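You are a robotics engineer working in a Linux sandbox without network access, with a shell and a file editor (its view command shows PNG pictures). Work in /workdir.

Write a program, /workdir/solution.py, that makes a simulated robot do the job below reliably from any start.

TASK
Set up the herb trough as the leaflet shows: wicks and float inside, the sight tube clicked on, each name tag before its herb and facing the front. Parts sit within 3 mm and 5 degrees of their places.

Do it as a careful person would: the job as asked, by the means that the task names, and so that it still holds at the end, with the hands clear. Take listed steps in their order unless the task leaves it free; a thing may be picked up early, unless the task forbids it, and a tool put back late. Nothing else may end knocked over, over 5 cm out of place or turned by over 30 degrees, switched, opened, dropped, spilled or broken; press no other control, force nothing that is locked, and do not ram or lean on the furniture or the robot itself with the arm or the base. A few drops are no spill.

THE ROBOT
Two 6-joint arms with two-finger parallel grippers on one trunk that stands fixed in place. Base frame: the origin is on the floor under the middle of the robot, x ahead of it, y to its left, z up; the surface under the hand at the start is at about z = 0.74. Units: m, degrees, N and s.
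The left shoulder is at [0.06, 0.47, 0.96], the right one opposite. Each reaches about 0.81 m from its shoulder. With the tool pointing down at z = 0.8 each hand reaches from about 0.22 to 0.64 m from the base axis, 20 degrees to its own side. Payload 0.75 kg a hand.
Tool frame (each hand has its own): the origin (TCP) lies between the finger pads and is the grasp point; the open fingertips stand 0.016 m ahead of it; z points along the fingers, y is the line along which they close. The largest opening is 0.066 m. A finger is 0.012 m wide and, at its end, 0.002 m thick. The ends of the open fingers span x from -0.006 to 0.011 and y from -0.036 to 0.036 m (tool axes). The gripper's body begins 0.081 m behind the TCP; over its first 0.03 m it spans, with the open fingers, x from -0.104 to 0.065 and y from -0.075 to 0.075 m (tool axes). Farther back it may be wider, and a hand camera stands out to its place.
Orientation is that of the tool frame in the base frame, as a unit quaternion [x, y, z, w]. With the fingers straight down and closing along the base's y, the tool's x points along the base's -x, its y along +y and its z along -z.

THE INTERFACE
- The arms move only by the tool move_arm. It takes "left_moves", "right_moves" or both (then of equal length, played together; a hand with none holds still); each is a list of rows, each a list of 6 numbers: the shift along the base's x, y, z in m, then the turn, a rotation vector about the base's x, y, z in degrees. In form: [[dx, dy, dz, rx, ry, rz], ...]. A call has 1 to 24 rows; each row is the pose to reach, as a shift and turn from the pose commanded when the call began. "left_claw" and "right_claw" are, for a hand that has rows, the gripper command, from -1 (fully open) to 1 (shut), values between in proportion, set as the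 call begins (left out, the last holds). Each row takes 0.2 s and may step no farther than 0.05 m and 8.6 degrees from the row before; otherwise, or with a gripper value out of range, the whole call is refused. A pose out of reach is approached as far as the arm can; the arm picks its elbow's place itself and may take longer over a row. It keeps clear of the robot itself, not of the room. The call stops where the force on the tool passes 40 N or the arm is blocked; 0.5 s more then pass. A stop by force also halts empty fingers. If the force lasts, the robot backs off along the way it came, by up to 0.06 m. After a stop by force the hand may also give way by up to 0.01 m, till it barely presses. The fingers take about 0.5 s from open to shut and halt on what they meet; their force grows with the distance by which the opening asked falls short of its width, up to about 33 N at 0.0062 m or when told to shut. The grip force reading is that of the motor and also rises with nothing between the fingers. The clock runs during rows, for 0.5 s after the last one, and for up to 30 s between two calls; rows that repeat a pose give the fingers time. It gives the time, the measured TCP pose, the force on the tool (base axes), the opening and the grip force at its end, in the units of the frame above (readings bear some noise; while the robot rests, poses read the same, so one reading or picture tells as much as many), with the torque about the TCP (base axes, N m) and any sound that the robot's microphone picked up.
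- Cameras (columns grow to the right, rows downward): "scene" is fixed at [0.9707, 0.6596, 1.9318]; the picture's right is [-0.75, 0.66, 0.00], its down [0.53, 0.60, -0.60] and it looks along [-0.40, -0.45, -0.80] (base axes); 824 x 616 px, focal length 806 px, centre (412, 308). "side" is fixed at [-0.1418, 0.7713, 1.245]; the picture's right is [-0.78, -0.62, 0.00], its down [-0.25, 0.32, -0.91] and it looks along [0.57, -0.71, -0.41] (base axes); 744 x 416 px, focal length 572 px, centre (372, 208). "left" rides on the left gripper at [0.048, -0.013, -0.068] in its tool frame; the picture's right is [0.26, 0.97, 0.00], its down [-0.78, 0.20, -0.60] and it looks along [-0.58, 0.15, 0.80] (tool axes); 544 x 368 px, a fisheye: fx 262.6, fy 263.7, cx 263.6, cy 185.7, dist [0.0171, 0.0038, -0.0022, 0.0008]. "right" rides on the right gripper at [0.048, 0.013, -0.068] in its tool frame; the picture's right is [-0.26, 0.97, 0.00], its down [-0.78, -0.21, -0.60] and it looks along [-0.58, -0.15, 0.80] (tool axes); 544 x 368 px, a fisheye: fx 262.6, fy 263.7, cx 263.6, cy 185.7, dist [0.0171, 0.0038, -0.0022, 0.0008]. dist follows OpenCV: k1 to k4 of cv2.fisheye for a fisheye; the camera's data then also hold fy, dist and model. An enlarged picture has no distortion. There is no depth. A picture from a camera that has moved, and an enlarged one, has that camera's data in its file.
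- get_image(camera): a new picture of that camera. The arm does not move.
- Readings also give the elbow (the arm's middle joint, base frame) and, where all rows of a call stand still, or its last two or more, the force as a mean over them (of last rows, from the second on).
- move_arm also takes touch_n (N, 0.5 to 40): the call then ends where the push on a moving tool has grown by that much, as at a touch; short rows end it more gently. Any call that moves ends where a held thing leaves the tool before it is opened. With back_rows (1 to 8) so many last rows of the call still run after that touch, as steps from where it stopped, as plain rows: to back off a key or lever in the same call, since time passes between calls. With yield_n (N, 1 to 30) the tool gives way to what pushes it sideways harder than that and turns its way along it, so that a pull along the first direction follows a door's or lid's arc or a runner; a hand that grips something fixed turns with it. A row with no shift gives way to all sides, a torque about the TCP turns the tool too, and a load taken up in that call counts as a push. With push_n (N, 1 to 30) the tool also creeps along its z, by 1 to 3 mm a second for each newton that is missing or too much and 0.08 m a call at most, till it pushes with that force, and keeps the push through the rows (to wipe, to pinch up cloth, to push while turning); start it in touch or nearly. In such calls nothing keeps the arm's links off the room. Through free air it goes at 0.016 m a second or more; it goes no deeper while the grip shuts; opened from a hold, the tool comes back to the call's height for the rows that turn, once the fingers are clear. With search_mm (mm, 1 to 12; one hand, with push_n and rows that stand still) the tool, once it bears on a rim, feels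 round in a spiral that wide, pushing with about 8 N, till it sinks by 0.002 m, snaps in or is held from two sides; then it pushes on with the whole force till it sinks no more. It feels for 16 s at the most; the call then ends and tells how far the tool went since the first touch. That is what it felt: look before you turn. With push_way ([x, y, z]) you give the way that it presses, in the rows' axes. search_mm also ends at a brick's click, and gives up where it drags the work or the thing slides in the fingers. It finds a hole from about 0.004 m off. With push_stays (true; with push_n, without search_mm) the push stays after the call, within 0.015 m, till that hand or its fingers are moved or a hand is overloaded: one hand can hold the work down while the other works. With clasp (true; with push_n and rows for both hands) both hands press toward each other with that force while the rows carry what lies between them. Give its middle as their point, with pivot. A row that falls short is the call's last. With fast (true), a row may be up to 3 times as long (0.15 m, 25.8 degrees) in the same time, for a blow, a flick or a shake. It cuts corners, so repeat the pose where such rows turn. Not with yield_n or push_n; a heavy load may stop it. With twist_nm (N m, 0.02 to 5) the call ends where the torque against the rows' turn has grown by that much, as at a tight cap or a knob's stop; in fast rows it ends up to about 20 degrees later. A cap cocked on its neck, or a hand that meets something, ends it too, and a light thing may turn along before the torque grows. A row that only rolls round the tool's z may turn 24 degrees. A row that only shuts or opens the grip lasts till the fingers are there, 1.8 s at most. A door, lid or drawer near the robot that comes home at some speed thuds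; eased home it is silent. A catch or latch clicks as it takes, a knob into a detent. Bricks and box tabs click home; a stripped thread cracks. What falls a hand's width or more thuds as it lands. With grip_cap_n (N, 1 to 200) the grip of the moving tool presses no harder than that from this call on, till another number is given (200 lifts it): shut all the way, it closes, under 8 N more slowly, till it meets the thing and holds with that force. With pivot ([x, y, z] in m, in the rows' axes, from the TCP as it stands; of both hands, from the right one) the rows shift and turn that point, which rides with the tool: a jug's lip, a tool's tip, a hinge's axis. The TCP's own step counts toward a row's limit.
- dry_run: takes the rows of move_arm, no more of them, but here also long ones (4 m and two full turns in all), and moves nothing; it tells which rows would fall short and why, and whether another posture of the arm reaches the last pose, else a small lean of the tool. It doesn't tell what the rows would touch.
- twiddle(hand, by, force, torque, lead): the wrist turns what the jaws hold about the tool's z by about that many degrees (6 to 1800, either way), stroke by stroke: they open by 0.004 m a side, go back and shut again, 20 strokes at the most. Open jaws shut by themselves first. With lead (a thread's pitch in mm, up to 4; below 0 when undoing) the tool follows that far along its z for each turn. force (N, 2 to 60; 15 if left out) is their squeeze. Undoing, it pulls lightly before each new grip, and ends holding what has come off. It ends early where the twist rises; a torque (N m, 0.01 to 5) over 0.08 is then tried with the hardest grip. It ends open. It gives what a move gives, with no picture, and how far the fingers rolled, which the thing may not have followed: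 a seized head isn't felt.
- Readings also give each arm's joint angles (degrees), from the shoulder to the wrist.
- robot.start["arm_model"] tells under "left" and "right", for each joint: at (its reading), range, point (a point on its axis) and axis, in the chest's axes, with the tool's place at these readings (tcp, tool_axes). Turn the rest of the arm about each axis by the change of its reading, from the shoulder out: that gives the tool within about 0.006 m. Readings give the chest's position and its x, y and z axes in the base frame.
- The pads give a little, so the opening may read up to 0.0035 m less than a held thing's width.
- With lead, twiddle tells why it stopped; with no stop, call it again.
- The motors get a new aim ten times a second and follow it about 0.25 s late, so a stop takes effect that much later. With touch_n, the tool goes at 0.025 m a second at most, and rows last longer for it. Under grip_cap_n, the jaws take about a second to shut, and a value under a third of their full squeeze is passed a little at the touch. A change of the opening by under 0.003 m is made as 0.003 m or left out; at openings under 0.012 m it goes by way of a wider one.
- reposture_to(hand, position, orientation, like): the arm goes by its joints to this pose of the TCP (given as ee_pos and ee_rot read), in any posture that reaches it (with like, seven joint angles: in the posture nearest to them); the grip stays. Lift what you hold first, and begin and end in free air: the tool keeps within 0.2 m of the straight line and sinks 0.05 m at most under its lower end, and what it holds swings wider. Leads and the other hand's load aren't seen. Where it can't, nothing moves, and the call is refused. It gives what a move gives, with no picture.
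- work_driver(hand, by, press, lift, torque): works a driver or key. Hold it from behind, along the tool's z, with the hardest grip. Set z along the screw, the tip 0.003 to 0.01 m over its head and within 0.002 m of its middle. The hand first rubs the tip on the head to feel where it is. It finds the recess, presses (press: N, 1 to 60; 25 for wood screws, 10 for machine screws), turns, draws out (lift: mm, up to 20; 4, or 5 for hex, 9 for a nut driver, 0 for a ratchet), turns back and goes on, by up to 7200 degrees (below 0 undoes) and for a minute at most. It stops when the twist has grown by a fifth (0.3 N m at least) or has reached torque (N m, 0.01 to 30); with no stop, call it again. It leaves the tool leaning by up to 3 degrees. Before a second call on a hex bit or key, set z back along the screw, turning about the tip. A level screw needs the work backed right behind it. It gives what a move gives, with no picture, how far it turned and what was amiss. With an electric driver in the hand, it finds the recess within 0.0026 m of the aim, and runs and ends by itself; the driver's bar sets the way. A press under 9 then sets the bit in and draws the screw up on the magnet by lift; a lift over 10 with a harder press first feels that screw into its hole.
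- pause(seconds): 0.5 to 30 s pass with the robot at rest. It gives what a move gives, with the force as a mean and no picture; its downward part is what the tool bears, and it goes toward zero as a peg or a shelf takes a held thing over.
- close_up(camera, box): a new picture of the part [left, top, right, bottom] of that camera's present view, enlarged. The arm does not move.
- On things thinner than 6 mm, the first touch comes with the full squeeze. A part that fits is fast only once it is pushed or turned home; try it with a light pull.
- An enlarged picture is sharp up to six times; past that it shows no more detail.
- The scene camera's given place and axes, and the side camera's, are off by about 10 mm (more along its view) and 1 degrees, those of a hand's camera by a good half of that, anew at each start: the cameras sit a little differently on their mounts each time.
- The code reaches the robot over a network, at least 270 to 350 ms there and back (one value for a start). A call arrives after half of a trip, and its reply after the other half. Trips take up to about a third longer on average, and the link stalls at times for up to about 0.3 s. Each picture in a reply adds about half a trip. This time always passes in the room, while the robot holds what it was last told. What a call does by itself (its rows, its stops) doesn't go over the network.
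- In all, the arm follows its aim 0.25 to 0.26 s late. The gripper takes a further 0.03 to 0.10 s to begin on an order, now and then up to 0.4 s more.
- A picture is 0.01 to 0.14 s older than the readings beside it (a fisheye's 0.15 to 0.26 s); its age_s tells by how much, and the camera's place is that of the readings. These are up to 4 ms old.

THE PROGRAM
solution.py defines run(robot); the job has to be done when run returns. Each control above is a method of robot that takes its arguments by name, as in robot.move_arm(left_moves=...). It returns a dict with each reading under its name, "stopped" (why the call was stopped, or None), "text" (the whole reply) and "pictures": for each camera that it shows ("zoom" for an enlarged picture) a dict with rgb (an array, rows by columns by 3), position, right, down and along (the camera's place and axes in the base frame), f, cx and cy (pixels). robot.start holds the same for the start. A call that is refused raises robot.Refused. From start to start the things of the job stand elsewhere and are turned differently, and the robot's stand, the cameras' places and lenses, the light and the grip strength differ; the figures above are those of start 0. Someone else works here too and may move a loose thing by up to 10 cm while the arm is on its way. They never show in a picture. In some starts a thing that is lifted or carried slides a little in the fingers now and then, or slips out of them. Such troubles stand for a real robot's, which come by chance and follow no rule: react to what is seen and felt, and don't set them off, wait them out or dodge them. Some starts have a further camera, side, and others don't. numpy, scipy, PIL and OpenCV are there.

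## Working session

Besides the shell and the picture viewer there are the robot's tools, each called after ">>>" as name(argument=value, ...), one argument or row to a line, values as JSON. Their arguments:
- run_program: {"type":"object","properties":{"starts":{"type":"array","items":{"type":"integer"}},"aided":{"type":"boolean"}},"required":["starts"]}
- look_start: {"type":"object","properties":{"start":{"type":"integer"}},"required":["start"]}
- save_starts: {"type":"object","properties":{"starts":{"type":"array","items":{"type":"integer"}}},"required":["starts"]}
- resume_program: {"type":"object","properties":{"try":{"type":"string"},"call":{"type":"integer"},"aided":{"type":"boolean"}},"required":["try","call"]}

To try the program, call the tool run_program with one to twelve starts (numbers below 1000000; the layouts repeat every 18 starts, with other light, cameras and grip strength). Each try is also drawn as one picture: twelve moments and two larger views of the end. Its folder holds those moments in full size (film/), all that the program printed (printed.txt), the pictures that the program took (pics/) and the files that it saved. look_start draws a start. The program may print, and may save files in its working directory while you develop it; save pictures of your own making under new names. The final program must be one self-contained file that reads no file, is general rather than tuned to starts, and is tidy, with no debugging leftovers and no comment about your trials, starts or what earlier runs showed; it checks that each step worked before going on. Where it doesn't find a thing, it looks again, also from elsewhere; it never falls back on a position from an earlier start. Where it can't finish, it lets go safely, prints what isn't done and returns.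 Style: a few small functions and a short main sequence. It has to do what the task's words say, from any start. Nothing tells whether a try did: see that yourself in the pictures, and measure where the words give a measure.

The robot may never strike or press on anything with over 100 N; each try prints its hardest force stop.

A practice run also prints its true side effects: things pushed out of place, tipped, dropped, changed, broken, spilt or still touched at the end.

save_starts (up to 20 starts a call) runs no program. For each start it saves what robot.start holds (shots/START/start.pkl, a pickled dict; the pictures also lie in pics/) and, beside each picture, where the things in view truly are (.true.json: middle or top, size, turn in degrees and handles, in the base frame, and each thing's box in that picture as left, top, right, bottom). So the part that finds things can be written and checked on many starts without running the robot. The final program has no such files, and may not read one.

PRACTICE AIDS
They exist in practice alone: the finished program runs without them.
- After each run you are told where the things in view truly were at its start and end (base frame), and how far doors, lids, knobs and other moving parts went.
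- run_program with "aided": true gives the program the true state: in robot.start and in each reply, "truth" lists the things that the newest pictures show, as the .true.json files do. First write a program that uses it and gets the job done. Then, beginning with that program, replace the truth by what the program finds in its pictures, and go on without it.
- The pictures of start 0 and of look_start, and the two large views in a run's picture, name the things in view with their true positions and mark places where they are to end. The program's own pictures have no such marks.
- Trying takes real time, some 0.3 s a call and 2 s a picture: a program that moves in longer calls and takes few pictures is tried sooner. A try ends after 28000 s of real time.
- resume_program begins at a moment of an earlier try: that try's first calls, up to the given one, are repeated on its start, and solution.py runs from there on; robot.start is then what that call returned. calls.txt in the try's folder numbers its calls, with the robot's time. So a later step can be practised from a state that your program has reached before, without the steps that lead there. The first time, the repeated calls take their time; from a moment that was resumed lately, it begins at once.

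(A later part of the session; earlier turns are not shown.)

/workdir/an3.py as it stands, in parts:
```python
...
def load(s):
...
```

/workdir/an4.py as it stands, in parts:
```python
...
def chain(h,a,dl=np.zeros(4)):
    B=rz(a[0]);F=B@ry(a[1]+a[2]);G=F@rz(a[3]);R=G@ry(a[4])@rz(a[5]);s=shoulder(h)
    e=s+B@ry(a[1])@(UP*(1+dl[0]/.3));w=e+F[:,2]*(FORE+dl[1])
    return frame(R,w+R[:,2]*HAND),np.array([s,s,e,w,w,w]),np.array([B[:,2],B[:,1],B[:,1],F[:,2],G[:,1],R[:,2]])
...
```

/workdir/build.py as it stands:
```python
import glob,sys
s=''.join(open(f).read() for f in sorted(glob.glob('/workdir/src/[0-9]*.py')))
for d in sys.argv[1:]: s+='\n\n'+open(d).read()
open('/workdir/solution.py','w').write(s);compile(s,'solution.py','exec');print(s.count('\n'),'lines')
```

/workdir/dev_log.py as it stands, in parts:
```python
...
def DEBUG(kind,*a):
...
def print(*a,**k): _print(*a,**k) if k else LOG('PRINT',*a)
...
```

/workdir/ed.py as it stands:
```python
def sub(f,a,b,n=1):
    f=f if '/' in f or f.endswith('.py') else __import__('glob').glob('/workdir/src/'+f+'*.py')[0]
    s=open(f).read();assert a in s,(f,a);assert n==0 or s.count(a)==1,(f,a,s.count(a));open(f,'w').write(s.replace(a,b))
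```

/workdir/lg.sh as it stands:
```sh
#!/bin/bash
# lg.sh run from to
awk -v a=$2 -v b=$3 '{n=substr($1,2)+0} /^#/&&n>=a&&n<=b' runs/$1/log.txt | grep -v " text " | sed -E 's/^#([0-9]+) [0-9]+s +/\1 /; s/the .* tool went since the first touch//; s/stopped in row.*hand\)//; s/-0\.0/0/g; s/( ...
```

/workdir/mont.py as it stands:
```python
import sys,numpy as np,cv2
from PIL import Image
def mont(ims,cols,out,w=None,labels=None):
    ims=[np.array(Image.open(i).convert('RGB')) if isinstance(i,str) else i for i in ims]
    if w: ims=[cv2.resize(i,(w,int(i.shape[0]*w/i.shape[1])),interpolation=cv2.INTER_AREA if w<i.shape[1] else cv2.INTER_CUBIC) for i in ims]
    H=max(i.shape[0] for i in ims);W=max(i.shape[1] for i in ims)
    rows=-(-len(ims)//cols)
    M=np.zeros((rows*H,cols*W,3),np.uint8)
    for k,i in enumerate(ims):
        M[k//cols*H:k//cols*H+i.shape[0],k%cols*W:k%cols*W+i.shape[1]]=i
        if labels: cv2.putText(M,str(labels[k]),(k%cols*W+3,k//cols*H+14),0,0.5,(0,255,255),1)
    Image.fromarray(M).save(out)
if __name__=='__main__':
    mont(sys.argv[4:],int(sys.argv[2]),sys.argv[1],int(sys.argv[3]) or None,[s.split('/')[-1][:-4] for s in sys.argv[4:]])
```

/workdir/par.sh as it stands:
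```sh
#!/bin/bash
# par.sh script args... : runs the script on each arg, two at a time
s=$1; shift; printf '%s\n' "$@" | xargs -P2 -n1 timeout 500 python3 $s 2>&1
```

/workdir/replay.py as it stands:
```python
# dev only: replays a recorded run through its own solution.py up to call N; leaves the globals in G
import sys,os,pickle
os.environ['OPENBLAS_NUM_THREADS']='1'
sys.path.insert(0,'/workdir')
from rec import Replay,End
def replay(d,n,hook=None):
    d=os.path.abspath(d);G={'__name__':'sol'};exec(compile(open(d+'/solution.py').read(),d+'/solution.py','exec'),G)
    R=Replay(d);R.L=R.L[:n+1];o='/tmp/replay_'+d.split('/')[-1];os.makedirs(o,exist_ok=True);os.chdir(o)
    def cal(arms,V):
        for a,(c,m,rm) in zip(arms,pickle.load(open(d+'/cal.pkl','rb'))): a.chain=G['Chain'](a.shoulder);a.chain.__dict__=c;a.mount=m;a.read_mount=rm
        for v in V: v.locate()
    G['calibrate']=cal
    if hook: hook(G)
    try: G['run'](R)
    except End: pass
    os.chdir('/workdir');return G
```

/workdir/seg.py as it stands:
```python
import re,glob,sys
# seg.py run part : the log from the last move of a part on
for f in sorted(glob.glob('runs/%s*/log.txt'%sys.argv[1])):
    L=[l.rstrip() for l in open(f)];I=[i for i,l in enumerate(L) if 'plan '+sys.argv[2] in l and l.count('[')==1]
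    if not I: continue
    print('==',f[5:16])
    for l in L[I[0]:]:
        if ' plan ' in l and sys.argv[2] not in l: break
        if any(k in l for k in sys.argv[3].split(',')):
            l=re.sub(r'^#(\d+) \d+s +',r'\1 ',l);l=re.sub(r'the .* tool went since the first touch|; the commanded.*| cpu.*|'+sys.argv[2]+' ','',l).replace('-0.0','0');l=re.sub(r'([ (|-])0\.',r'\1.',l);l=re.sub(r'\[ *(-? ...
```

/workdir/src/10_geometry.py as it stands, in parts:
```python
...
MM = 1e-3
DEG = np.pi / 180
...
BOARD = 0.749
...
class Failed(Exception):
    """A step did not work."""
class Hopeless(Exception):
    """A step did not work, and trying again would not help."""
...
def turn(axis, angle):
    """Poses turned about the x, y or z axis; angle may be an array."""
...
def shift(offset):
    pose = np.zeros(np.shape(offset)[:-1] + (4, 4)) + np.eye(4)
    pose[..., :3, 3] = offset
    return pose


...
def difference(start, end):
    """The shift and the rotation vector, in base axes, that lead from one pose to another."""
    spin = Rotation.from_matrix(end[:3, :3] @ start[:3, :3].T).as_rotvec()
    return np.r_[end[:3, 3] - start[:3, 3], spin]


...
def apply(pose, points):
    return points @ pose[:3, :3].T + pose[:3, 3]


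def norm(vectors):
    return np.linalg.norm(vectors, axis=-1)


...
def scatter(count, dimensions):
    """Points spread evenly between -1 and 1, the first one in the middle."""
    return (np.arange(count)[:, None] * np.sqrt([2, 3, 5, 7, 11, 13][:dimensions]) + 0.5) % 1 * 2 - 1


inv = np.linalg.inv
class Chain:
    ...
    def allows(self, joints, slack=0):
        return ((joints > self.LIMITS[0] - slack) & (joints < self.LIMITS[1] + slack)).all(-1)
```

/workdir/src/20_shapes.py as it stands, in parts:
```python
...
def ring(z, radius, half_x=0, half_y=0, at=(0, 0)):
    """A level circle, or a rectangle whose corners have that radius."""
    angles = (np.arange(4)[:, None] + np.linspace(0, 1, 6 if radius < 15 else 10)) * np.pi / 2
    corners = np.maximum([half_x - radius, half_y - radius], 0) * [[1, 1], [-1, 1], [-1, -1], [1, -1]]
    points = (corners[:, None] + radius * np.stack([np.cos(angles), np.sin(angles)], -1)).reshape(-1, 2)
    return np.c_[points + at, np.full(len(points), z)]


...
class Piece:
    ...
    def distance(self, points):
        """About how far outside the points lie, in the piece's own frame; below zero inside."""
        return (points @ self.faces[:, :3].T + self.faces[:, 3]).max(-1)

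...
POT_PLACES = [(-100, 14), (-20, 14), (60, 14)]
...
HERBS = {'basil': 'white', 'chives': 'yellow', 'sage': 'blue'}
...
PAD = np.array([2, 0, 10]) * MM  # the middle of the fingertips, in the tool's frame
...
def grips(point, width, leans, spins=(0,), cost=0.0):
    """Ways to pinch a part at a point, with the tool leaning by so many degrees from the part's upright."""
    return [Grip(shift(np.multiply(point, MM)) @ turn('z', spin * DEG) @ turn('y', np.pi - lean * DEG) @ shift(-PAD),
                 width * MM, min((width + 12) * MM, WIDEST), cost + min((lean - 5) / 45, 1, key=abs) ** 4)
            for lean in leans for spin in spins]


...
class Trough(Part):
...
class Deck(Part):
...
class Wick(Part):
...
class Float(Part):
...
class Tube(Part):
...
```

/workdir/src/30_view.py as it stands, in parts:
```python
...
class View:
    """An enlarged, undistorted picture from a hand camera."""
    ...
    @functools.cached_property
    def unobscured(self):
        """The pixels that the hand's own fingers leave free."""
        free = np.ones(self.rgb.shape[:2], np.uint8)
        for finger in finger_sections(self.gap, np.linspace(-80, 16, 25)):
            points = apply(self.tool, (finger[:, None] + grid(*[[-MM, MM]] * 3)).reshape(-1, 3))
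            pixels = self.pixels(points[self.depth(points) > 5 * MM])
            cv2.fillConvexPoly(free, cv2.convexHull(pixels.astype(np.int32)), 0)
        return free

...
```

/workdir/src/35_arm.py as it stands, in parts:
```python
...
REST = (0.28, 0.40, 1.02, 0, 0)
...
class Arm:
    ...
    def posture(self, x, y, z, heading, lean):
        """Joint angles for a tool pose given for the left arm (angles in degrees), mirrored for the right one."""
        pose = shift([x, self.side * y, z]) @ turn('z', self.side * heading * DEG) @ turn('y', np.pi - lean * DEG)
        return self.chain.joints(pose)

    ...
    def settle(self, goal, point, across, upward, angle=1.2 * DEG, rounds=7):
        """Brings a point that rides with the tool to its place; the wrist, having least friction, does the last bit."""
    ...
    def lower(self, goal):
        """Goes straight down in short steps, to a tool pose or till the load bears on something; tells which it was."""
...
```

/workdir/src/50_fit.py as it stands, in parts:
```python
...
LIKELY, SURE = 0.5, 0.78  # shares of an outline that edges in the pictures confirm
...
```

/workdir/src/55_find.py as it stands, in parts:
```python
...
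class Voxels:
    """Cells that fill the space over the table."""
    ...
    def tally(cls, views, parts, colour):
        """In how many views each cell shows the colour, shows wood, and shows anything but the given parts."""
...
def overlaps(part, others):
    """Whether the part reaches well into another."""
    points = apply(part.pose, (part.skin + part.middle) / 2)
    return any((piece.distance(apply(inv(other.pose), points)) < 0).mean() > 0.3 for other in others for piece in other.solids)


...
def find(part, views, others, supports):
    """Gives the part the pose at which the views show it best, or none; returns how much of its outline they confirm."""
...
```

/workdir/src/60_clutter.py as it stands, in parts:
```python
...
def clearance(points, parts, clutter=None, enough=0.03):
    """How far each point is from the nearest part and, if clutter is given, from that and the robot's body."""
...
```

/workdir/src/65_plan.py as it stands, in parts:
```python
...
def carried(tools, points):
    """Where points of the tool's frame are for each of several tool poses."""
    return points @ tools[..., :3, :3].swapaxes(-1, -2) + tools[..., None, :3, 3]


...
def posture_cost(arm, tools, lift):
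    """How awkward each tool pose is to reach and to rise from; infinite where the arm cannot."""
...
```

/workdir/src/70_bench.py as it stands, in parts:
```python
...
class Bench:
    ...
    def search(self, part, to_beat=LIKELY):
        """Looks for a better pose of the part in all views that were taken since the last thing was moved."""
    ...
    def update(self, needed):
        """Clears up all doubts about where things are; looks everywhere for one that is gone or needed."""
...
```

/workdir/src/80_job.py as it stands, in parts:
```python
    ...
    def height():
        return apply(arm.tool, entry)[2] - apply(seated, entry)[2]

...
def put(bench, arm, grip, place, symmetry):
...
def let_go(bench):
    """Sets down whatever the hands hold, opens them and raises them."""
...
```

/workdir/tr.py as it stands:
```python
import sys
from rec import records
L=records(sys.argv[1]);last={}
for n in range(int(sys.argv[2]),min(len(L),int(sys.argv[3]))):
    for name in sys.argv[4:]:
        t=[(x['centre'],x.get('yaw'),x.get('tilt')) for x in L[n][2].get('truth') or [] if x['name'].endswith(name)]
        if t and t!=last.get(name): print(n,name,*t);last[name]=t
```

View /tmp/m.png

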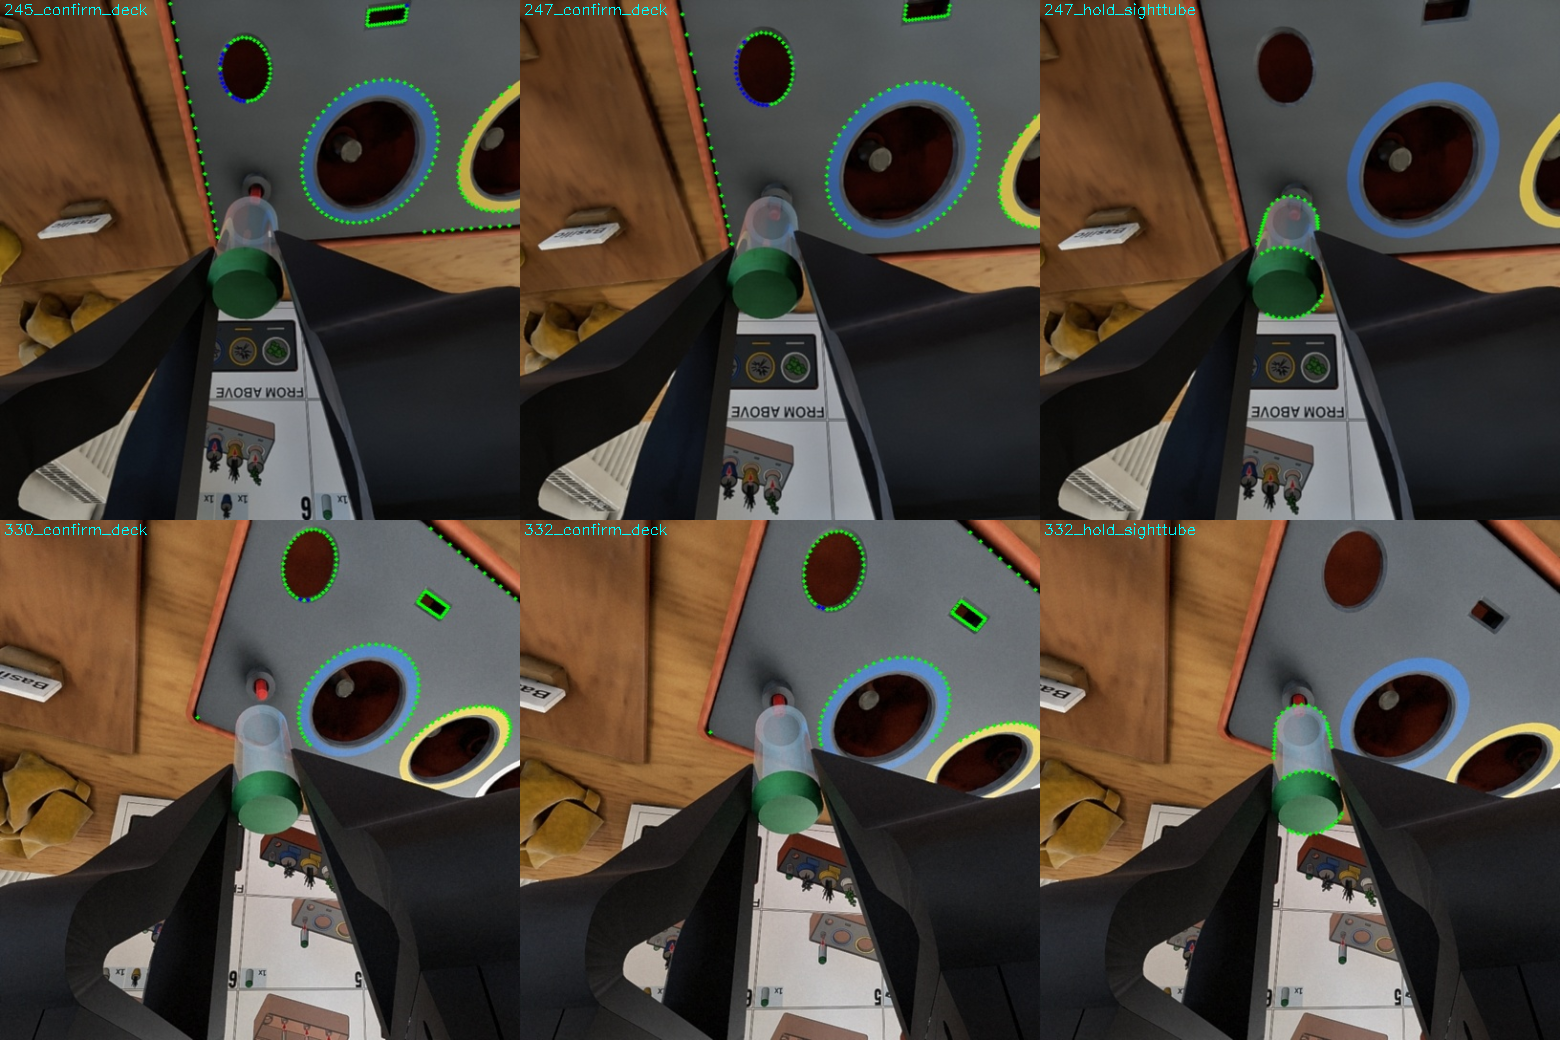

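```bash
cd /workdir; cat > stat.py <<'E'
E
rm stat.py; cat > t_stat.py <<'E'
import re,glob,sys,collections,numpy as np
N=collections.Counter();AT=[]
for f in sorted(sum([glob.glob('runs/%s*/log.txt'%a) for a in sys.argv[1:]],[])):
    part=None;prev='';out=[]
    for l in open(f):
        m=re.match(r'#(\d+) \d+s +plan (\D*?) (\d|inf)',l)
        if m: part=m[2].split()[-1]
        w=l.split()
        if len(w)<3: continue
        k=w[2]
        if k=='above' and prev!='down': N[part,'try']+=1
        if k=='feel': N[part,'feel']+=1;out.append('%s%s'%(part,w[0]))
        if k=='grip': N[part,'grip']+=1
        if k=='at': AT.append(np.array(re.search(r'\((.*)\|',l)[1].split(),float))
        prev=k
    print(f[5:16],*out)
for p in sorted({p for p,_ in N}): print(p,*[(k,N[p,k]) for k in('grip','try','feel')])
print('at',np.mean(AT,0).round(1),np.std(AT,0).round(1),np.percentile(np.abs(AT).max(1),[50,90,99]))
E
python3 t_stat.py 016; python3 seg.py 016 "deck" above,down,feel,holds,PRINT | grep -A12 -E "start(40|42|43|45|52|53)" | cut -c1-80 | head -70
```

```text
016_start36
016_start40 wick#127 deck#209 tube#255 deck#371
016_start42 wick#114 wick#156 wick#157 wick#194 tube#323 tube#324
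016_start43 tube#317 tube#318 tag#466
016_start44 wick#105 wick#131 tag#411
016_start45 wick#136 float#183 tube#270 tube#271 tag#463
016_start46 wick#251 deck#338 tube#384
016_start48 wick#128 float#200 float#201
016_start50 wick#149 wick#197 deck#317 deck#318 deck#345 deck#346 deck#561 deck#562 deck#580 tube#631 tube#632 tag#822
016_start51 tube#301
016_start52 wick#159 float#209 float#210 deck#254 tube#300
016_start53 deck#289 tube#338 tube#339
deck ('grip', 14) ('try', 14) ('feel', 12)
float ('grip', 22) ('try', 23) ('feel', 5)
pot ('grip', 35) ('try', 34) ('feel', 0)
tag ('grip', 35) ('try', 35) ('feel', 4)
trough ('grip', 4) ('try', 0) ('feel', 0)
tube ('grip', 21) ('try', 25) ('feel', 14)
wick ('grip', 39) ('try', 39) ('feel', 13)
at [ 0.1 -0.   0. ] [0.6 0.6 0.8] [0.8   1.1   3.172]
== 016_start40
203 above (-.2 .6 39.7|.1 .1 -.3) F-4,5,-2
208 down (2.9 -2.4 25.1|-1.3 -.5 .2) F-1,2,4 -.3 .2 -.3 3.0 5.8
209 feel : [0054, .0026, 008] stopped in row 3 (left hand): it sank and bears ag
209 down (-3.1 2.5 -2.3|.4 -.3 .3) F4,-7,
213 holds (-.9 -2.4 -.4|-.4 .1 -.2)
213 holds (-.9 -2.4 -.4|-.4 .1 -.2)
== 016_start42
267 above (-.4 .2 38.3|.2 .1 -.3) F-2,2,-5
273 down (1.1 .4 14.5|-.1 -.2 .2) F2,-2,2 .1 .7 1.5 1.8 1.7 2.3
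276 above (.5 .4 9.8|-.1 -.2 -.1) F7,-10,-2
279 down (.2 -.8 -.5|-.2 .1 .2) F,-1,3 -2.3 .0 2.1
283 holds (.4 .6 -.8|.3 -.1 .3)
283 holds (.4 .6 -.8|.3 -.1 .3)
== 016_start43
201 PRINT Trying again: the slipped from the fingers.
259 above (-1.7 -.3 37.1|-.1 .4 -.1) F2,-2,-5
265 down (-.3 -.4 14.0|-.1 0 -.2) F1,-1,3 -6.2 -5.8 -4.0 -1.5 -.5 1.7
268 above (-.2 .0 9.1|.0 0 -.3) F8,-10,-1
271 down (1.2 .8 1.9|-.1 -.4 0) F-4,5,6 -3.4 .5 4.6
275 holds (.3 0 -.9|.2 0 -.1)
275 holds (.3 0 -.9|.2 0 -.1)
== 016_start44
208 above (.2 .1 39.1|-.2 -.1 -.1) F1,-3,1
214 down (.5 -.3 13.3|0 .2 .1) F,-1,1 -3.6 -1.4 .6 .6 1.0 1.3
215 above (.2 .7 10.6|.2 .3 .1) F2,-2,-4
218 down (1.5 -.1 .4|-.2 0 .4) F-1,1,4 -.6 -1.2 3.0
--
== 016_start45
214 above (-.1 .4 38.1|.1 .0 .1) F1,-,-1
220 down (-.6 .0 12.6|0 -.2 0) F1,-,1 .2 -1.0 .2 .7 .2 .6
220 above (-.6 .0 12.6|0 -.2 0) F1,-,1
224 down (.3 -.4 1.7|-.3 -.5 -.1) F-1,1,4 .1 1.6 3.4 4.2
228 holds (.0 .1 .0|-.1 .0 .5)
228 holds (.0 .1 .0|-.1 .0 .5)
== 016_start46
326 above (-.3 .4 36.8|.1 .2 -.1) F-5,6,
331 down (1.6 -.7 11.3|-.2 .2 .3) F,-,2 -.1 .0 .3 .5 -1.1
334 above (-.1 .0 9.5|0 .1 -.2) F-,1,-1
337 down (2.7 -3.5 4.1|-1.0 -.3 .3) F1,-1,7 .8 3.1 5.0
338 feel : [0079, .0072, 0043]
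--
== 016_start52
243 above (.5 -.2 39.4|.1 .1 0) F,1,-2
249 down (-1.7 1.8 8.4|.3 .4 -.1) F-4,5,2 -.6 .5 -1.4 1.1 -1.7 -3.0
251 above (.3 .3 11.3|-.4 -.1 .1) F1,-,-2
253 down (1.7 1.1 9.2|-.2 -.4 .2) F-10,12,5 2.9 7.5
254 feel : [003, .0015, 0088] stopped in row 3 (left hand): it sank and bears ag
254 down (-1.9 2.2 2.0|-1.1 -2.4 -.4) F-4,4,1
258 holds (-.8 -.3 .2|-.6 .0 .2)
258 holds (-.8 -.3 .2|-.6 .0 .2)
== 016_start53
279 above (.5 -1.5 39.4|-.5 -.4 -.1) F2,-2,
285 down (1.4 -2.3 17.1|-.6 -.3 0) F,-,4 -.4 -1.0 -.4 -.4 1.1 3.9
286 above (-.4 -.2 9.9|.0 .0 -.1) F2,-3,1
288 down (.9 -.8 7.3|-.4 -.4 -.2) F,-3,5 2.8 5.3
289 feel : [0.0011, 0004, 0061] stopped in row 3 (left hand): it sank and bears 
289 down (2.5 -1.7 0|-.5 -.9 0) F4,-4,
293 holds (.9 1.0 -.1|-.3 -.3 .1)
293 holds (.9 1.0 -.1|-.3 -.3 .1)
```

```bash
cd /workdir; python3 t_why2.py runs/016_start46 129 | tail -9; ./lg.sh 016_start46 120 204
```

```text
wick [ 0.507 -0.067  0.746] [-0.001 -0.007  1.   ]
wick [0.506 0.013 0.746] [ 0.006 -0.006  1.   ]
wick [0.727 0.458 0.781] [-0.978 -0.03   0.205]
wick [0.506 0.013 0.746] [array([0.1, 0.2, 0.2]), array([0.1, 0.3, 0.3])]
wick [ 0.507 -0.067  0.746] [array([0.2, 0.7, 0.7]), array([0., 0., 0.])]
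wick [0.727 0.458 0.781] [array([0.3, 0.3, inf]), array([inf, inf, inf])]
socket [ 0.507 -0.067  0.746] [array([0.2, 0.8, 0.8]), array([0., 0., 0.])]
socket [0.506 0.013 0.746] [array([0.1, 0.2, 0.2]), array([0.1, 0.3, 0.3])]
socket [0.505 0.093 0.745] [array([0. , 0.1, 0.1]), array([0.4, inf, inf])]
120 hold wick 1 .92 (.1 0 -.4|.0 .3 0)
120 confirm trough 1 .93 (-.2 .2 .1|.1 0 -.1)
121 above (-.2 -.5 13.6|-.1 -.2 .1) [ . -1.  2.]
125 down (.0 -.6 .0|-.2 -.2 .1) [-5.  5.  5.] .3 4.1 -.3 3.0
129 confirm trough 1 .75 (1.1 -1.2 -.3|.1 .1 .0)
129 confirm wick 1 .94 (.3 -.3 .4|.0 .0 .0)
129 holds wick (.3 .3 .4|0 .0 .0)
129 holds wick (.3 .3 .4|0 .0 .0)
129 plan wick inf
129 room [inf, inf, inf, inf] 0 []
129 PRINT Trying again: the wick is out of reach.
139 confirm trough 3 .83 (.2 .3 -.1|.5 0 .2)
139 confirm trough 3 .82 (.0 .0 -.1|.2 0 .1)
148 confirm trough 3 .00 (.0 .0 .0|.0 .0 .0)
148 confirm wick 3 .78 (-.5 1.1 1.6|1.6 -1.1 .1)
148 plan wick inf
148 room [inf, inf, inf, inf] 0 []
148 PRINT Trying again: the wick is out of reach.
158 confirm trough 3 .79 (.1 .1 .1|-.1 -.2 -.1)
158 confirm trough 3 .79 (.0 0 .0|0 -.1 0)
165 confirm trough 3 .71 (-.3 .2 0|-.2 .0 -.1)
165 confirm wick 3 .73 (.0 -1.0 -.6|-2.0 2.0 -.8)
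165 find wick .90 ([0.583, .052, .761], '')
174 confirm trough 3 .79 (.2 -.1 -.1|.2 .0 .1)
174 confirm wick 3 .87 (.2 0 .1|-1.5 -.4 .1)
174 plan wick inf
174 room [inf, 4.0, 3.8, 5.4] .045 []
174 plan trough 1.1 r w11 l-10/e50>l-10/e64 [0.448, 007, .741]
177 confirm trough 1 .74 (.2 .1 -.4|.1 .1 .1)
182 at (-1.1 -1.0 0|-.4 .3 .0) [-6. -8. -1.]
183 grip gap 10.7 32.2
195 confirm trough 3 .75 (1.9 -4.1 -.2|0 -.2 -.6)
195 confirm trough 3 .74 (.1 0 -.1|.0 0 .0)
195 find trough .70 ([0.449, 011, .778], '')
203 confirm trough 3 .78 (-.5 .2 .2|0 .3 -.1)
203 confirm trough 3 .77 (-.1 .0 .0|.0 .1 0)
203 plan wick 2.8 l w12 l36/e49>l35/e131 [0.312, .528, .74] l w12 l0/e140>l0/e58 [0.462, .09, .746]
```

View /tmp/cl.png

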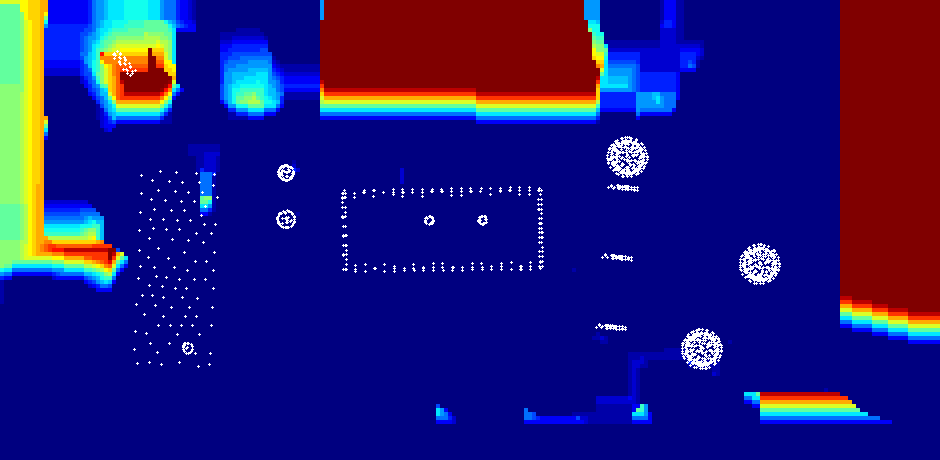

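```bash
cd /workdir; ./lg.sh 016_start53 470 560 | grep -v "confirm deck"; python3 tr.py runs/016_start53 505 535 "sage pot"; python3 mont.py /tmp/m.png 3 500 runs/016_start53/dbg/519_hold* runs/016_start53/dbg/524_hold* runs/015_start23/dbg/482_hold*
```

```text
470 above (-.4 -.2 37.3|-.1 .5 0) [-1.  .  2.]
479 down (1.4 2.1 2.1|.5 -.3 .4) [0. 1. 4.] 2.0 2.8 4.0 2.9 4.1 3.6 3.4 3.2 5.0
483 confirm chives pot 1 .94 (.6 .6 1.4|0 .1 -.1)
483 holds chives pot (-.7 .6 1.4|-.1 -.1 -.1)
483 holds chives pot (-.7 .6 1.4|-.1 -.1 -.1)
483 plan sage pot 4.2 r w58 l-29/e121>l-29/e110 [0.37, -.223, .77] r w58 l-49/e87>l39/e60 [0.531, 088, .777]
483 room [4.2, 4.9, 6.1, 8.5] 0 []
485 confirm sage pot 1 .77 (-.1 -.5 -.1|.5 -.1 .4)
490 at (-.8 .0 -.7|.0 .2 .1) [ 2.  . -4.]
491 grip gap 56.4 33.1
493 hold sage pot 1 .82 (.4 -.2 -1.3|-.1 -1.1 .2)
496 hold sage pot 1 .82 (0 .1 -.3|.0 -.2 .0)
498 hold sage pot 1 .80 (.1 .0 -.1|.0 .0 .1)
499 above (.6 .2 4.8|.1 -.1 -.1) [-3. -2.  5.]
501 down (.3 2.8 2.3|.7 .0 -.2) [-5. -2. 11.] 3.9 5.8
505 confirm sage pot 1 .57 (-2.4 5.7 .2|-.4 -.2 .1)
512 confirm sage pot 3 .85 (-.7 1.0 6.7|-6.5 -4.2 -.2)
512 plan sage pot 2.6 r w58 l58/e82>l-39/e60 [0.531, 087, .777]
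514 confirm sage pot 1 .89 (-.2 -.2 -.2|.1 .1 -.3)
516 at (-.3 .8 -.6|.3 -.2 -.2) [-4. -8.  3.]
517 grip gap 56.4 32.9
519 hold sage pot 1 .00 (.0 .0 .0|.0 .0 .0)
522 hold sage pot 1 .00 (.0 .0 .0|.0 .0 .0)
524 hold sage pot 1 .00 (.0 .0 .0|.0 .0 .0)
526 above (.6 -.4 39.4|.2 -.1 0) [-7. -3.  1.]
535 down (-.3 .3 .9|.3 .2 -.2) [-4. -2.  6.] -.9 -1.1 -1.6 -1.4 -1.1 -3.7 -2.4 -1.1 3.8
539 confirm sage pot 1 .00 (.0 .0 .0|.0 .0 .0)
546 confirm sage pot 3 .91 (.1 .4 1.7|.2 -.4 -.1)
546 holds sage pot (-.3 -.2 2.0|.2 .1 -.2)
546 plan basil tag 4.5 r w44 l35/e89>l35/e43 [0.492, .001, .799] l w44 l25/e52>l25/e74 [0.506, .08, .799]
546 room [4.5, 6.6, inf, inf] 0 []
548 confirm basil tag 1 .96 (.2 .1 -.2|0 0 .2)
552 at (.8 -.5 .4|-.1 -.1 -.2) [ . -.  2.]
553 grip gap 42.9 32.6
555 hold basil tag 1 .96 (-.8 -.2 .3|.1 -.6 0)
557 hold basil tag 1 .95 (.0 .0 -.2|0 0 0)
559 hold basil tag 1 .96 (.0 .0 -.1|-.1 0 .0)
505 sage pot ([0.339, -0.17, 0.769], 61.0, 97)
518 sage pot ([0.338, -0.17, 0.798], 61.0, 97)
520 sage pot ([0.528, -0.09, 0.89], -69.0, 1)
521 sage pot ([0.528, -0.089, 0.889], -69.0, 1)
523 sage pot ([0.528, -0.091, 0.884], -69.0, 1)
525 sage pot ([0.531, -0.091, 0.874], -69.0, 2)
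526 sage pot ([0.53, -0.091, 0.873], -69.0, 2)
527 sage pot ([0.53, -0.091, 0.868], -69.0, 1)
528 sage pot ([0.53, -0.091, 0.863], -69.0, 1)
529 sage pot ([0.529, -0.091, 0.857], -69.0, 1)
530 sage pot ([0.529, -0.091, 0.853], -69.0, 1)
531 sage pot ([0.529, -0.091, 0.848], -69.0, 1)
532 sage pot ([0.529, -0.091, 0.841], -69.0, 1)
533 sage pot ([0.529, -0.092, 0.838], -69.0, 1)
534 sage pot ([0.529, -0.091, 0.835], -69.0, 1)
```

View /tmp/m.png

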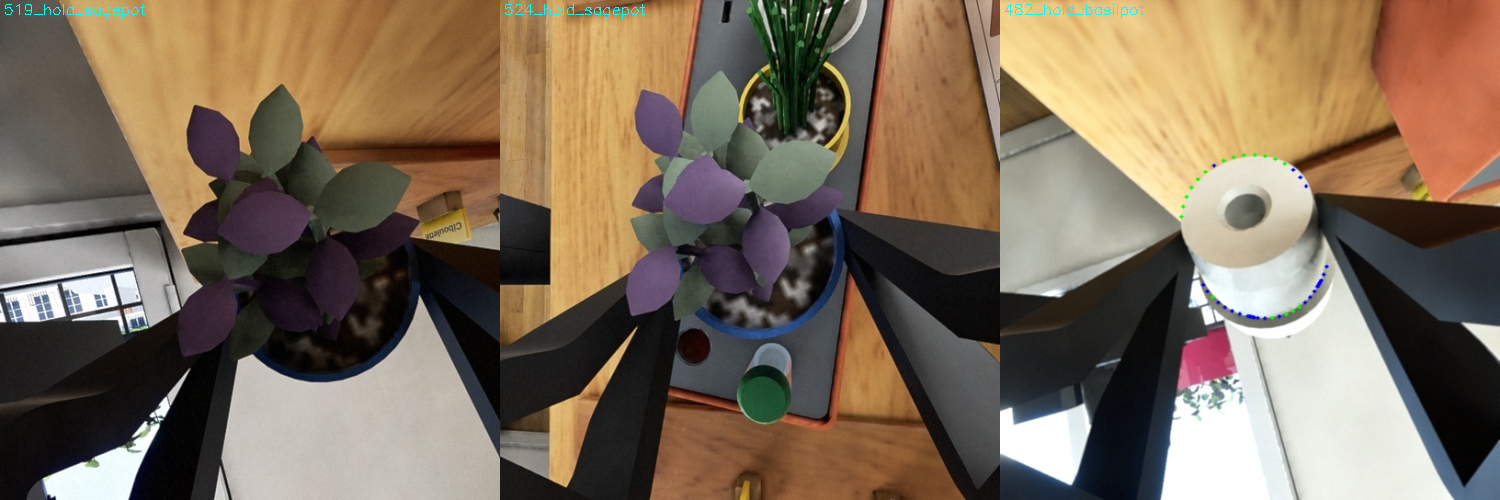

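```bash
cd /workdir; cp -r src /tmp/src_016; python3 - <<'E'
from ed import sub
sub('20','POT_PLACES = [(-100, 14), (-20, 14), (60, 14)]','POT_PLACES = [(-100, 14.5), (-20, 14.5), (60, 14.5)]')
sub('20','GAUGE_PLACE = (118, 23)','GAUGE_PLACE = (118, 22)')
sub('20','grips((x, 14, z), 31,','grips((x, 14.5, z), 31,')
# plausibility
sub('55','''def overlaps(part, others):
    """Whether the part reaches well into another."""
    points = apply(part.pose, (part.skin + part.middle) / 2)
    return any((piece.distance(apply(inv(other.pose), points)) < 0).mean() > 0.3 for other in others for piece in other.solids)
''','''def impossible(part, others):
    """Whether the part hangs in the air or reaches well into another."""
    skin, core = apply(part.pose, np.array([part.skin, (part.skin + part.middle) / 2]))
    if part.radius < 0.1 and skin[:, 2].min() > BOARD + 0.012 and clearance(skin, others).min() > 0.01:
        return True
    return any((piece.distance(apply(inv(other.pose), core)) < 0).mean() > 0.3 for other in others for piece in other.solids)
''')
sub('55','overlaps(part, others)','impossible(part, others)',0)
sub('70','''            if surveys == 3:
                raise Hopeless(f'the {missing[0].name} was not found')''','''            if surveys == 3 or self.surveys > 7:
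                raise Hopeless(f'the {missing[0].name} was not found within reach')''')
sub('70','''        if abs(joints - arm.posture(*REST)).max() > 0:
''','''        if not arm.chain.allows(joints, slack=3 * DEG):
            raise Failed(f'the {arm.name} arm does not reach there')
        if abs(joints - arm.posture(*REST)).max() > 0:
''')
sub('80','''            if not moves:
                raise Failed(f'the {part.name} is out of reach')
''','''            if not moves:
                part.pose = None
                raise Failed(f'the {part.name} seems out of reach')
''')
sub('80','''            let_go(bench)
    raise Hopeless''','''            let_go(bench)
            if part.pose is not None and norm((part.pose - goal.pose)[:2, 3]) < 0.012:  # it will have dropped into its place
                part.pose = goal.pose
    raise Hopeless''')
sub('80','''    def height():
        return apply(arm.tool, entry)[2] - apply(seated, entry)[2]

    def home():
        return not place.host or part.fast and height() < min(5 * MM, place.gates[-1] / 2)

    for gate, floor in zip(place.gates, [*np.add(place.gates[1:], 4 * MM), -3 * MM]):
        arm.settle(shift((gate + 3 * MM) * Z) @ seated, entry, (0.7 if place.host else 2) * MM, 2 * MM, min(1.2 * DEG, MM / part.radius))
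        DEBUG('above', part, arm, seated, entry)
        free = arm.lower(shift(floor * Z) @ seated)
        DEBUG('down', part, arm, seated, entry)
        if not free:
            break
''','''    def height(point=entry):
        return apply(arm.tool, point)[2] - apply(seated, point)[2]

    def home(point=entry):
        return not place.host or part.fast and height(point) < min(5 * MM, place.gates[-1] / 2)

    def passes(gate, floor):
        arm.settle(shift((gate + 3 * MM) * Z) @ seated, entry, (0.7 if place.host else 2) * MM, 2 * MM, min(1.2 * DEG, MM / part.radius))
        DEBUG('above', part, arm, seated, entry)
        arm.lower(shift(floor * Z) @ seated)
        DEBUG('down', part, arm, seated, entry)
        return not place.host or height() < gate - 3 * MM

    for gate, floor in zip(place.gates, [*np.add(place.gates[1:], 4 * MM), -3 * MM]):
        if not any(passes(gate, floor) for _ in range(2)) or height() > floor + 7 * MM:
            break
''')
sub('80','''            DEBUG('down', part, arm, seated, entry)
    return home()''','''            DEBUG('down', part, arm, seated, entry)
    return home() or home(PAD)''')
sub('35','''till the load bears on something; tells which it was."""''','''till the load bears on something."""''')
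sub('35','''                return False
        return True
''','''                break
''')
sub('80','''    try:
        put(bench, arm, move.grip, move.end, move.last_symmetry)
''','''    tools = move.end.pose @ move.last_symmetry @ np.array([move.grip.tool, inv(arm.hold)])
    planned, actual = posture_cost(arm, tools, move.end.lift)
    try:
        if norm(difference(*tools)[3:]) > 5 * DEG and actual > planned + 1:
            raise Failed(f'the {part.name} has turned in the fingers')
        put(bench, arm, move.grip, move.end, move.last_symmetry)
''')
E
python3 build.py dev_log.py; python3 tr.py runs/016_start50 345 370 deck;  python3 tr.py runs/015_start23 286 300 deck; python3 tr.py runs/015_start27 230 330 deck | awk 'NR%3==0' | tail; grep "find deck" runs/015_start2[37]/log.txt
```

```text
1740 lines
345 deck ([0.452, -0.114, 0.814], -86.0, 2)
346 deck ([0.448, -0.113, 0.814], -86.0, 2)
347 deck ([0.449, -0.118, 0.809], -86.0, 0)
286 deck ([0.483, 0.359, 0.768], 1.0, 0)
287 deck ([0.482, 0.359, 0.768], 1.0, 0)
288 deck ([0.484, 0.355, 0.77], 1.0, 2)
289 deck ([0.484, 0.355, 0.768], 1.0, 0)
263 deck ([0.562, 0.192, 0.784], -37.0, 7)
297 deck ([0.523, 0.202, 0.784], -24.0, 4)
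302 deck ([0.558, 0.0, 0.859], -91.0, 1)
305 deck ([0.557, 0.003, 0.844], -91.0, 1)
308 deck ([0.557, 0.003, 0.847], -92.0, 1)
311 deck ([0.558, 0.004, 0.846], -92.0, 1)
314 deck ([0.558, 0.004, 0.832], -91.0, 1)
317 deck ([0.555, 0.003, 0.824], -92.0, 5)
320 deck ([0.556, 0.003, 0.822], -92.0, 8)
323 deck ([0.541, 0.006, 0.823], -95.0, 9)
runs/015_start23/log.txt:#60 106s find deck 0.97 ([0.482, 0.358, 0.768], '')
runs/015_start27/log.txt:#60 110s find deck 0.97 ([0.51, 0.349, 0.768], '')
runs/015_start27/log.txt:#246 508s find deck 0.97 ([0.566, 0.185, 0.758], '')
runs/015_start27/log.txt:#276 577s find deck 0.99 ([0.528, 0.197, 0.76], '')
runs/015_start27/log.txt:#335 724s find deck 0.50 None
runs/015_start27/log.txt:#443 925s find deck 0.50 None
runs/015_start27/log.txt:#500 1044s find deck 0.50 None
runs/015_start27/log.txt:#567 1181s find deck 0.50 None
```

```bash
cd /workdir; python3 - <<'E'
from ed import sub
sub('80','''    def passes(gate, floor):
        arm.settle(shift((gate + 3 * MM) * Z) @ seated,''','''    def passes(gate, floor, above):
        arm.settle(shift((gate + above) * Z) @ seated,''')
sub('80','''passes(gate, floor) for _ in range(2))''','''passes(gate, floor, above) for above in (3 * MM, 5 * MM))''')
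E
python3 build.py dev_log.py
cat > t_dump.py <<'E'
import sys,pickle
from replay import *
d,n=sys.argv[1].split(':');G=replay(d,int(n));b=G['_D']['b']
V=[{k:v for k,v in v.__dict__.items() if k not in('arm','masks','unobscured')} for v in b.views]
pickle.dump((V,[p.pose for p in b.parts]),open('/tmp/dump_%s_%s.pkl'%(d[-2:],n),'wb'));print(d,len(V))
E
grep "find deck" runs/016_start48/log.txt; ./par.sh t_dump.py runs/016_start48:257 runs/015_start27:335 runs/016_start50:366
```

```text
1740 lines
#60 108s find deck 0.98 ([0.503, 0.356, 0.768], '')
#257 541s find deck 0.50 None
#316 652s find deck 0.50 None
#395 831s find deck 0.50 None
#474 997s find deck 0.50 None
runs/016_start48 0
runs/015_start27 0
runs/016_start50 0
```

```bash
cd /workdir; cat > t_dump.py <<'E'
import sys,pickle
from replay import *
d,n=sys.argv[1].split(':')
def hook(G):
    D=G['DEBUG']
    def f(kind,*a):
        D(kind,*a)
        if kind=='find' and a[0].name=='deck' and G['_D']['r'].n>60:
            b=G['_D']['b'];V=[{k:v for k,v in v.__dict__.items() if k not in('arm','masks','unobscured')} for v in b.views]
            pickle.dump((V,[p.pose for p in b.parts]),open('/tmp/dump_%s_%s.pkl'%(d[-2:],G['_D']['r'].n),'wb'));print(d,G['_D']['r'].n,len(V))
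    G['DEBUG']=f
G=replay(d,int(n),hook)
E
rm /tmp/dump_*; ./par.sh t_dump.py runs/016_start48:316 runs/015_start27:443 runs/016_start50:425
```

```text
runs/016_start48 257 9
runs/016_start48 316 28
runs/015_start27 246 3
runs/015_start27 276 3
runs/015_start27 335 3
runs/015_start27 443 28
runs/016_start50 366 6
runs/016_start50 425 28
```

```bash
cd /workdir; python3 - <<'E'
from ed import sub
sub('55','''        return [pose for merit, pose in sorted(found, key=lambda entry: -entry[0]) if merit > 0.1]
''','''        return [pose for merit, pose in sorted(found, key=lambda entry: -entry[0]) if merit > 0.1]

    @classmethod
    def ring_candidates(cls, views, parts):
        """Poses, however tilted, in which the deck has its yellow and blue rings on cells of these colours, best first."""
        votes, middles, found = [], [], []
        for colour in ('yellow', 'blue'):
            counts = cls.tally(views, parts, colour)
            votes.append((counts[0] / (counts[2] + np.float32(1))) ** 3)
            dense = ndimage.gaussian_filter(votes[-1], [8, 8, 2])
            peaks = np.argwhere((dense == ndimage.maximum_filter(dense, 5)) & (dense > 1e-4))
            middles.append(cls.ORIGIN + peaks * cls.CELL)
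        rings = [ring(15, 30, at=at) * MM for at in POT_PLACES[1:]]
        for yellow, blue in itertools.product(*middles):
            if abs(norm(blue - yellow) - 0.08) < 0.03:
                steps = scatter(20000, 6) * [0.015, 0.015, 0.015, 0.3, 0.4, 0.9]
                poses = shift((yellow + blue) / 2 + steps[:, :3]) @ turn('z', np.arctan2(*(blue - yellow)[1::-1]) + steps[:, 3])
                poses = poses @ turn('y', steps[:, 4]) @ turn('x', steps[:, 5]) @ shift(-np.mean(rings, (0, 1)))
                merit = sum(ndimage.map_coordinates(vote, ((carried(poses, points) - cls.ORIGIN) / cls.CELL).T, order=1).mean(0)
                            for vote, points in zip(votes, rings))
                found.append((merit.max(), poses[merit.argmax()]))
        return [pose for merit, pose in sorted(found, key=lambda entry: -entry[0])]
''')
sub('55','''    counts, tried, best, best_share = Voxels.tally(views, others, part.colour), [], None, LIKELY
''','''    counts, tried, best, best_share = Voxels.tally(views, others, part.colour), [], None, LIKELY

    def candidates(stances):
        if isinstance(part, Deck) and not stances:
            return Voxels.ring_candidates(views, others)
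        return Voxels.candidates(part, counts, stances, supports)

''')
sub('55','''for part.pose in Voxels.candidates(part, counts, stances, supports) if''','''for part.pose in candidates(stances) if''')
E
python3 build.py dev_log.py
cat > t_askew.py <<'E'
import sys,pickle
from fake import *
from builtins import print
VV,P=pickle.load(open(sys.argv[1],'rb'));V=[]
for d in VV: v=View.__new__(View);v.__dict__.update(d);v.masks={};V.append(v)
parts=[Trough(),Deck(),*map(Pot,HERBS),*map(Tag,HERBS),Float(),Tube(),Wick(),Wick(),Wick()]
for p,q in zip(parts,P): p.pose=q
deck=parts[1];O=[p for p in parts if p is not deck and p.pose is not None];out=[]
def s(T): return '%s yaw%.0f tilt%.0f'%(apply(T,deck.middle).round(3),np.arctan2(T[1,0],T[0,0])/DEG,np.arccos(T[2,2])/DEG)
rc=Voxels.ring_candidates
def r(*a):
    t=time.process_time();C=rc(*a);out.append('rings %.1fs '%(time.process_time()-t)+'; '.join(map(s,C[:3]))+' n%d'%len(C));G['DEBUG']=lambda k,p,sh:out.append(' -> %s %.2f'%(s(p.pose),sh));return C
Voxels.ring_candidates=r;G['DEBUG']=lambda *a:None
sh=find(deck,V,O,[]);print(sys.argv[1],sh,*out[:4],sep='\n')
E
./par.sh t_askew.py /tmp/dump_*
```

```text
1767 lines
/tmp/dump_27_246.pkl
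0.9677754677754677
rings 2.9s [0.568 0.184 0.76 ] yaw-33 tilt17; [0.541 0.227 0.762] yaw169 tilt7; [0.619 0.234 0.762] yaw-99 tilt9 n14
 -> [0.566 0.185 0.758] yaw-39 tilt3 0.97
 -> [0.542 0.226 0.762] yaw169 tilt7 0.25
 -> [0.609 0.218 0.762] yaw-93 tilt9 0.24
/tmp/dump_27_335.pkl
0.5
rings 2.5s [ 0.589 -0.048  0.841] yaw-167 tilt21; [ 0.53  -0.016  0.821] yaw-84 tilt43; [ 0.527 -0.025  0.784] yaw-84 tilt38 n13
 -> [ 0.585 -0.044  0.842] yaw-161 tilt20 0.29
 -> [ 0.529 -0.015  0.821] yaw-90 tilt42 0.26
 -> [ 0.516 -0.027  0.784] yaw-79 tilt38 0.21
/tmp/dump_27_276.pkl
0.9910802775024777
rings 7.6s [0.526 0.198 0.759] yaw-26 tilt2; [0.609 0.244 0.77 ] yaw-124 tilt14; [0.52  0.241 0.775] yaw114 tilt13 n40
 -> [0.528 0.197 0.76 ] yaw-24 tilt3 0.99
 -> [0.603 0.244 0.77 ] yaw-120 tilt14 0.26
 -> [0.523 0.24  0.775] yaw109 tilt13 0.27
/tmp/dump_27_443.pkl
0.5
rings 3.7s [ 0.517 -0.019  0.818] yaw-83 tilt21; [0.798 0.382 0.821] yaw71 tilt48; [0.545 0.025 0.827] yaw119 tilt17 n14
 -> [ 0.522 -0.017  0.822] yaw-89 tilt17 0.33
 -> [0.801 0.37  0.821] yaw76 tilt48 0.17
 -> [0.545 0.026 0.827] yaw123 tilt17 0.22
/tmp/dump_48_257.pkl
0.5
rings 4.8s [0.626 0.148 0.784] yaw-62 tilt29; [0.723 0.102 0.807] yaw168 tilt35; [0.716 0.132 0.804] yaw-167 tilt38 n22
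 -> [0.62  0.146 0.785] yaw-58 tilt31 0.33
 -> [0.721 0.101 0.807] yaw166 tilt35 0.25
 -> [0.714 0.136 0.804] yaw-164 tilt38 0.17
/tmp/dump_48_316.pkl
0.5
rings 3.4s [0.624 0.146 0.784] yaw-62 tilt29; [0.716 0.128 0.807] yaw-165 tilt29; [0.815 0.376 0.805] yaw83 tilt37 n11
 -> [0.621 0.146 0.783] yaw-58 tilt31 0.31
 -> [0.713 0.122 0.807] yaw-167 tilt29 0.21
 -> [0.805 0.386 0.805] yaw89 tilt37 0.11
/tmp/dump_50_366.pkl
0.9860986547085202
rings 3.8s [ 0.447 -0.116  0.81 ] yaw-87 tilt4; [ 0.447 -0.116  0.818] yaw-86 tilt41; [ 0.69  -0.398  0.743] yaw54 tilt42 n18
 -> [ 0.448 -0.115  0.809] yaw-85 tilt1 0.99
 -> [ 0.701 -0.403  0.743] yaw48 tilt42 0.11
 -> [ 0.73  -0.174  0.759] yaw-176 tilt20 0.28
/tmp/dump_50_425.pkl
0.9663908996897621
rings 4.5s [0.765 0.391 0.803] yaw-130 tilt44; [ 0.445 -0.113  0.812] yaw-86 tilt12; [ 0.715 -0.223  0.78 ] yaw106 tilt43 n17
 -> [0.773 0.385 0.803] yaw-136 tilt44 0.19
 -> [ 0.448 -0.115  0.809] yaw-85 tilt0 0.97
 -> [ 0.712 -0.222  0.78 ] yaw108 tilt43 0.17
```

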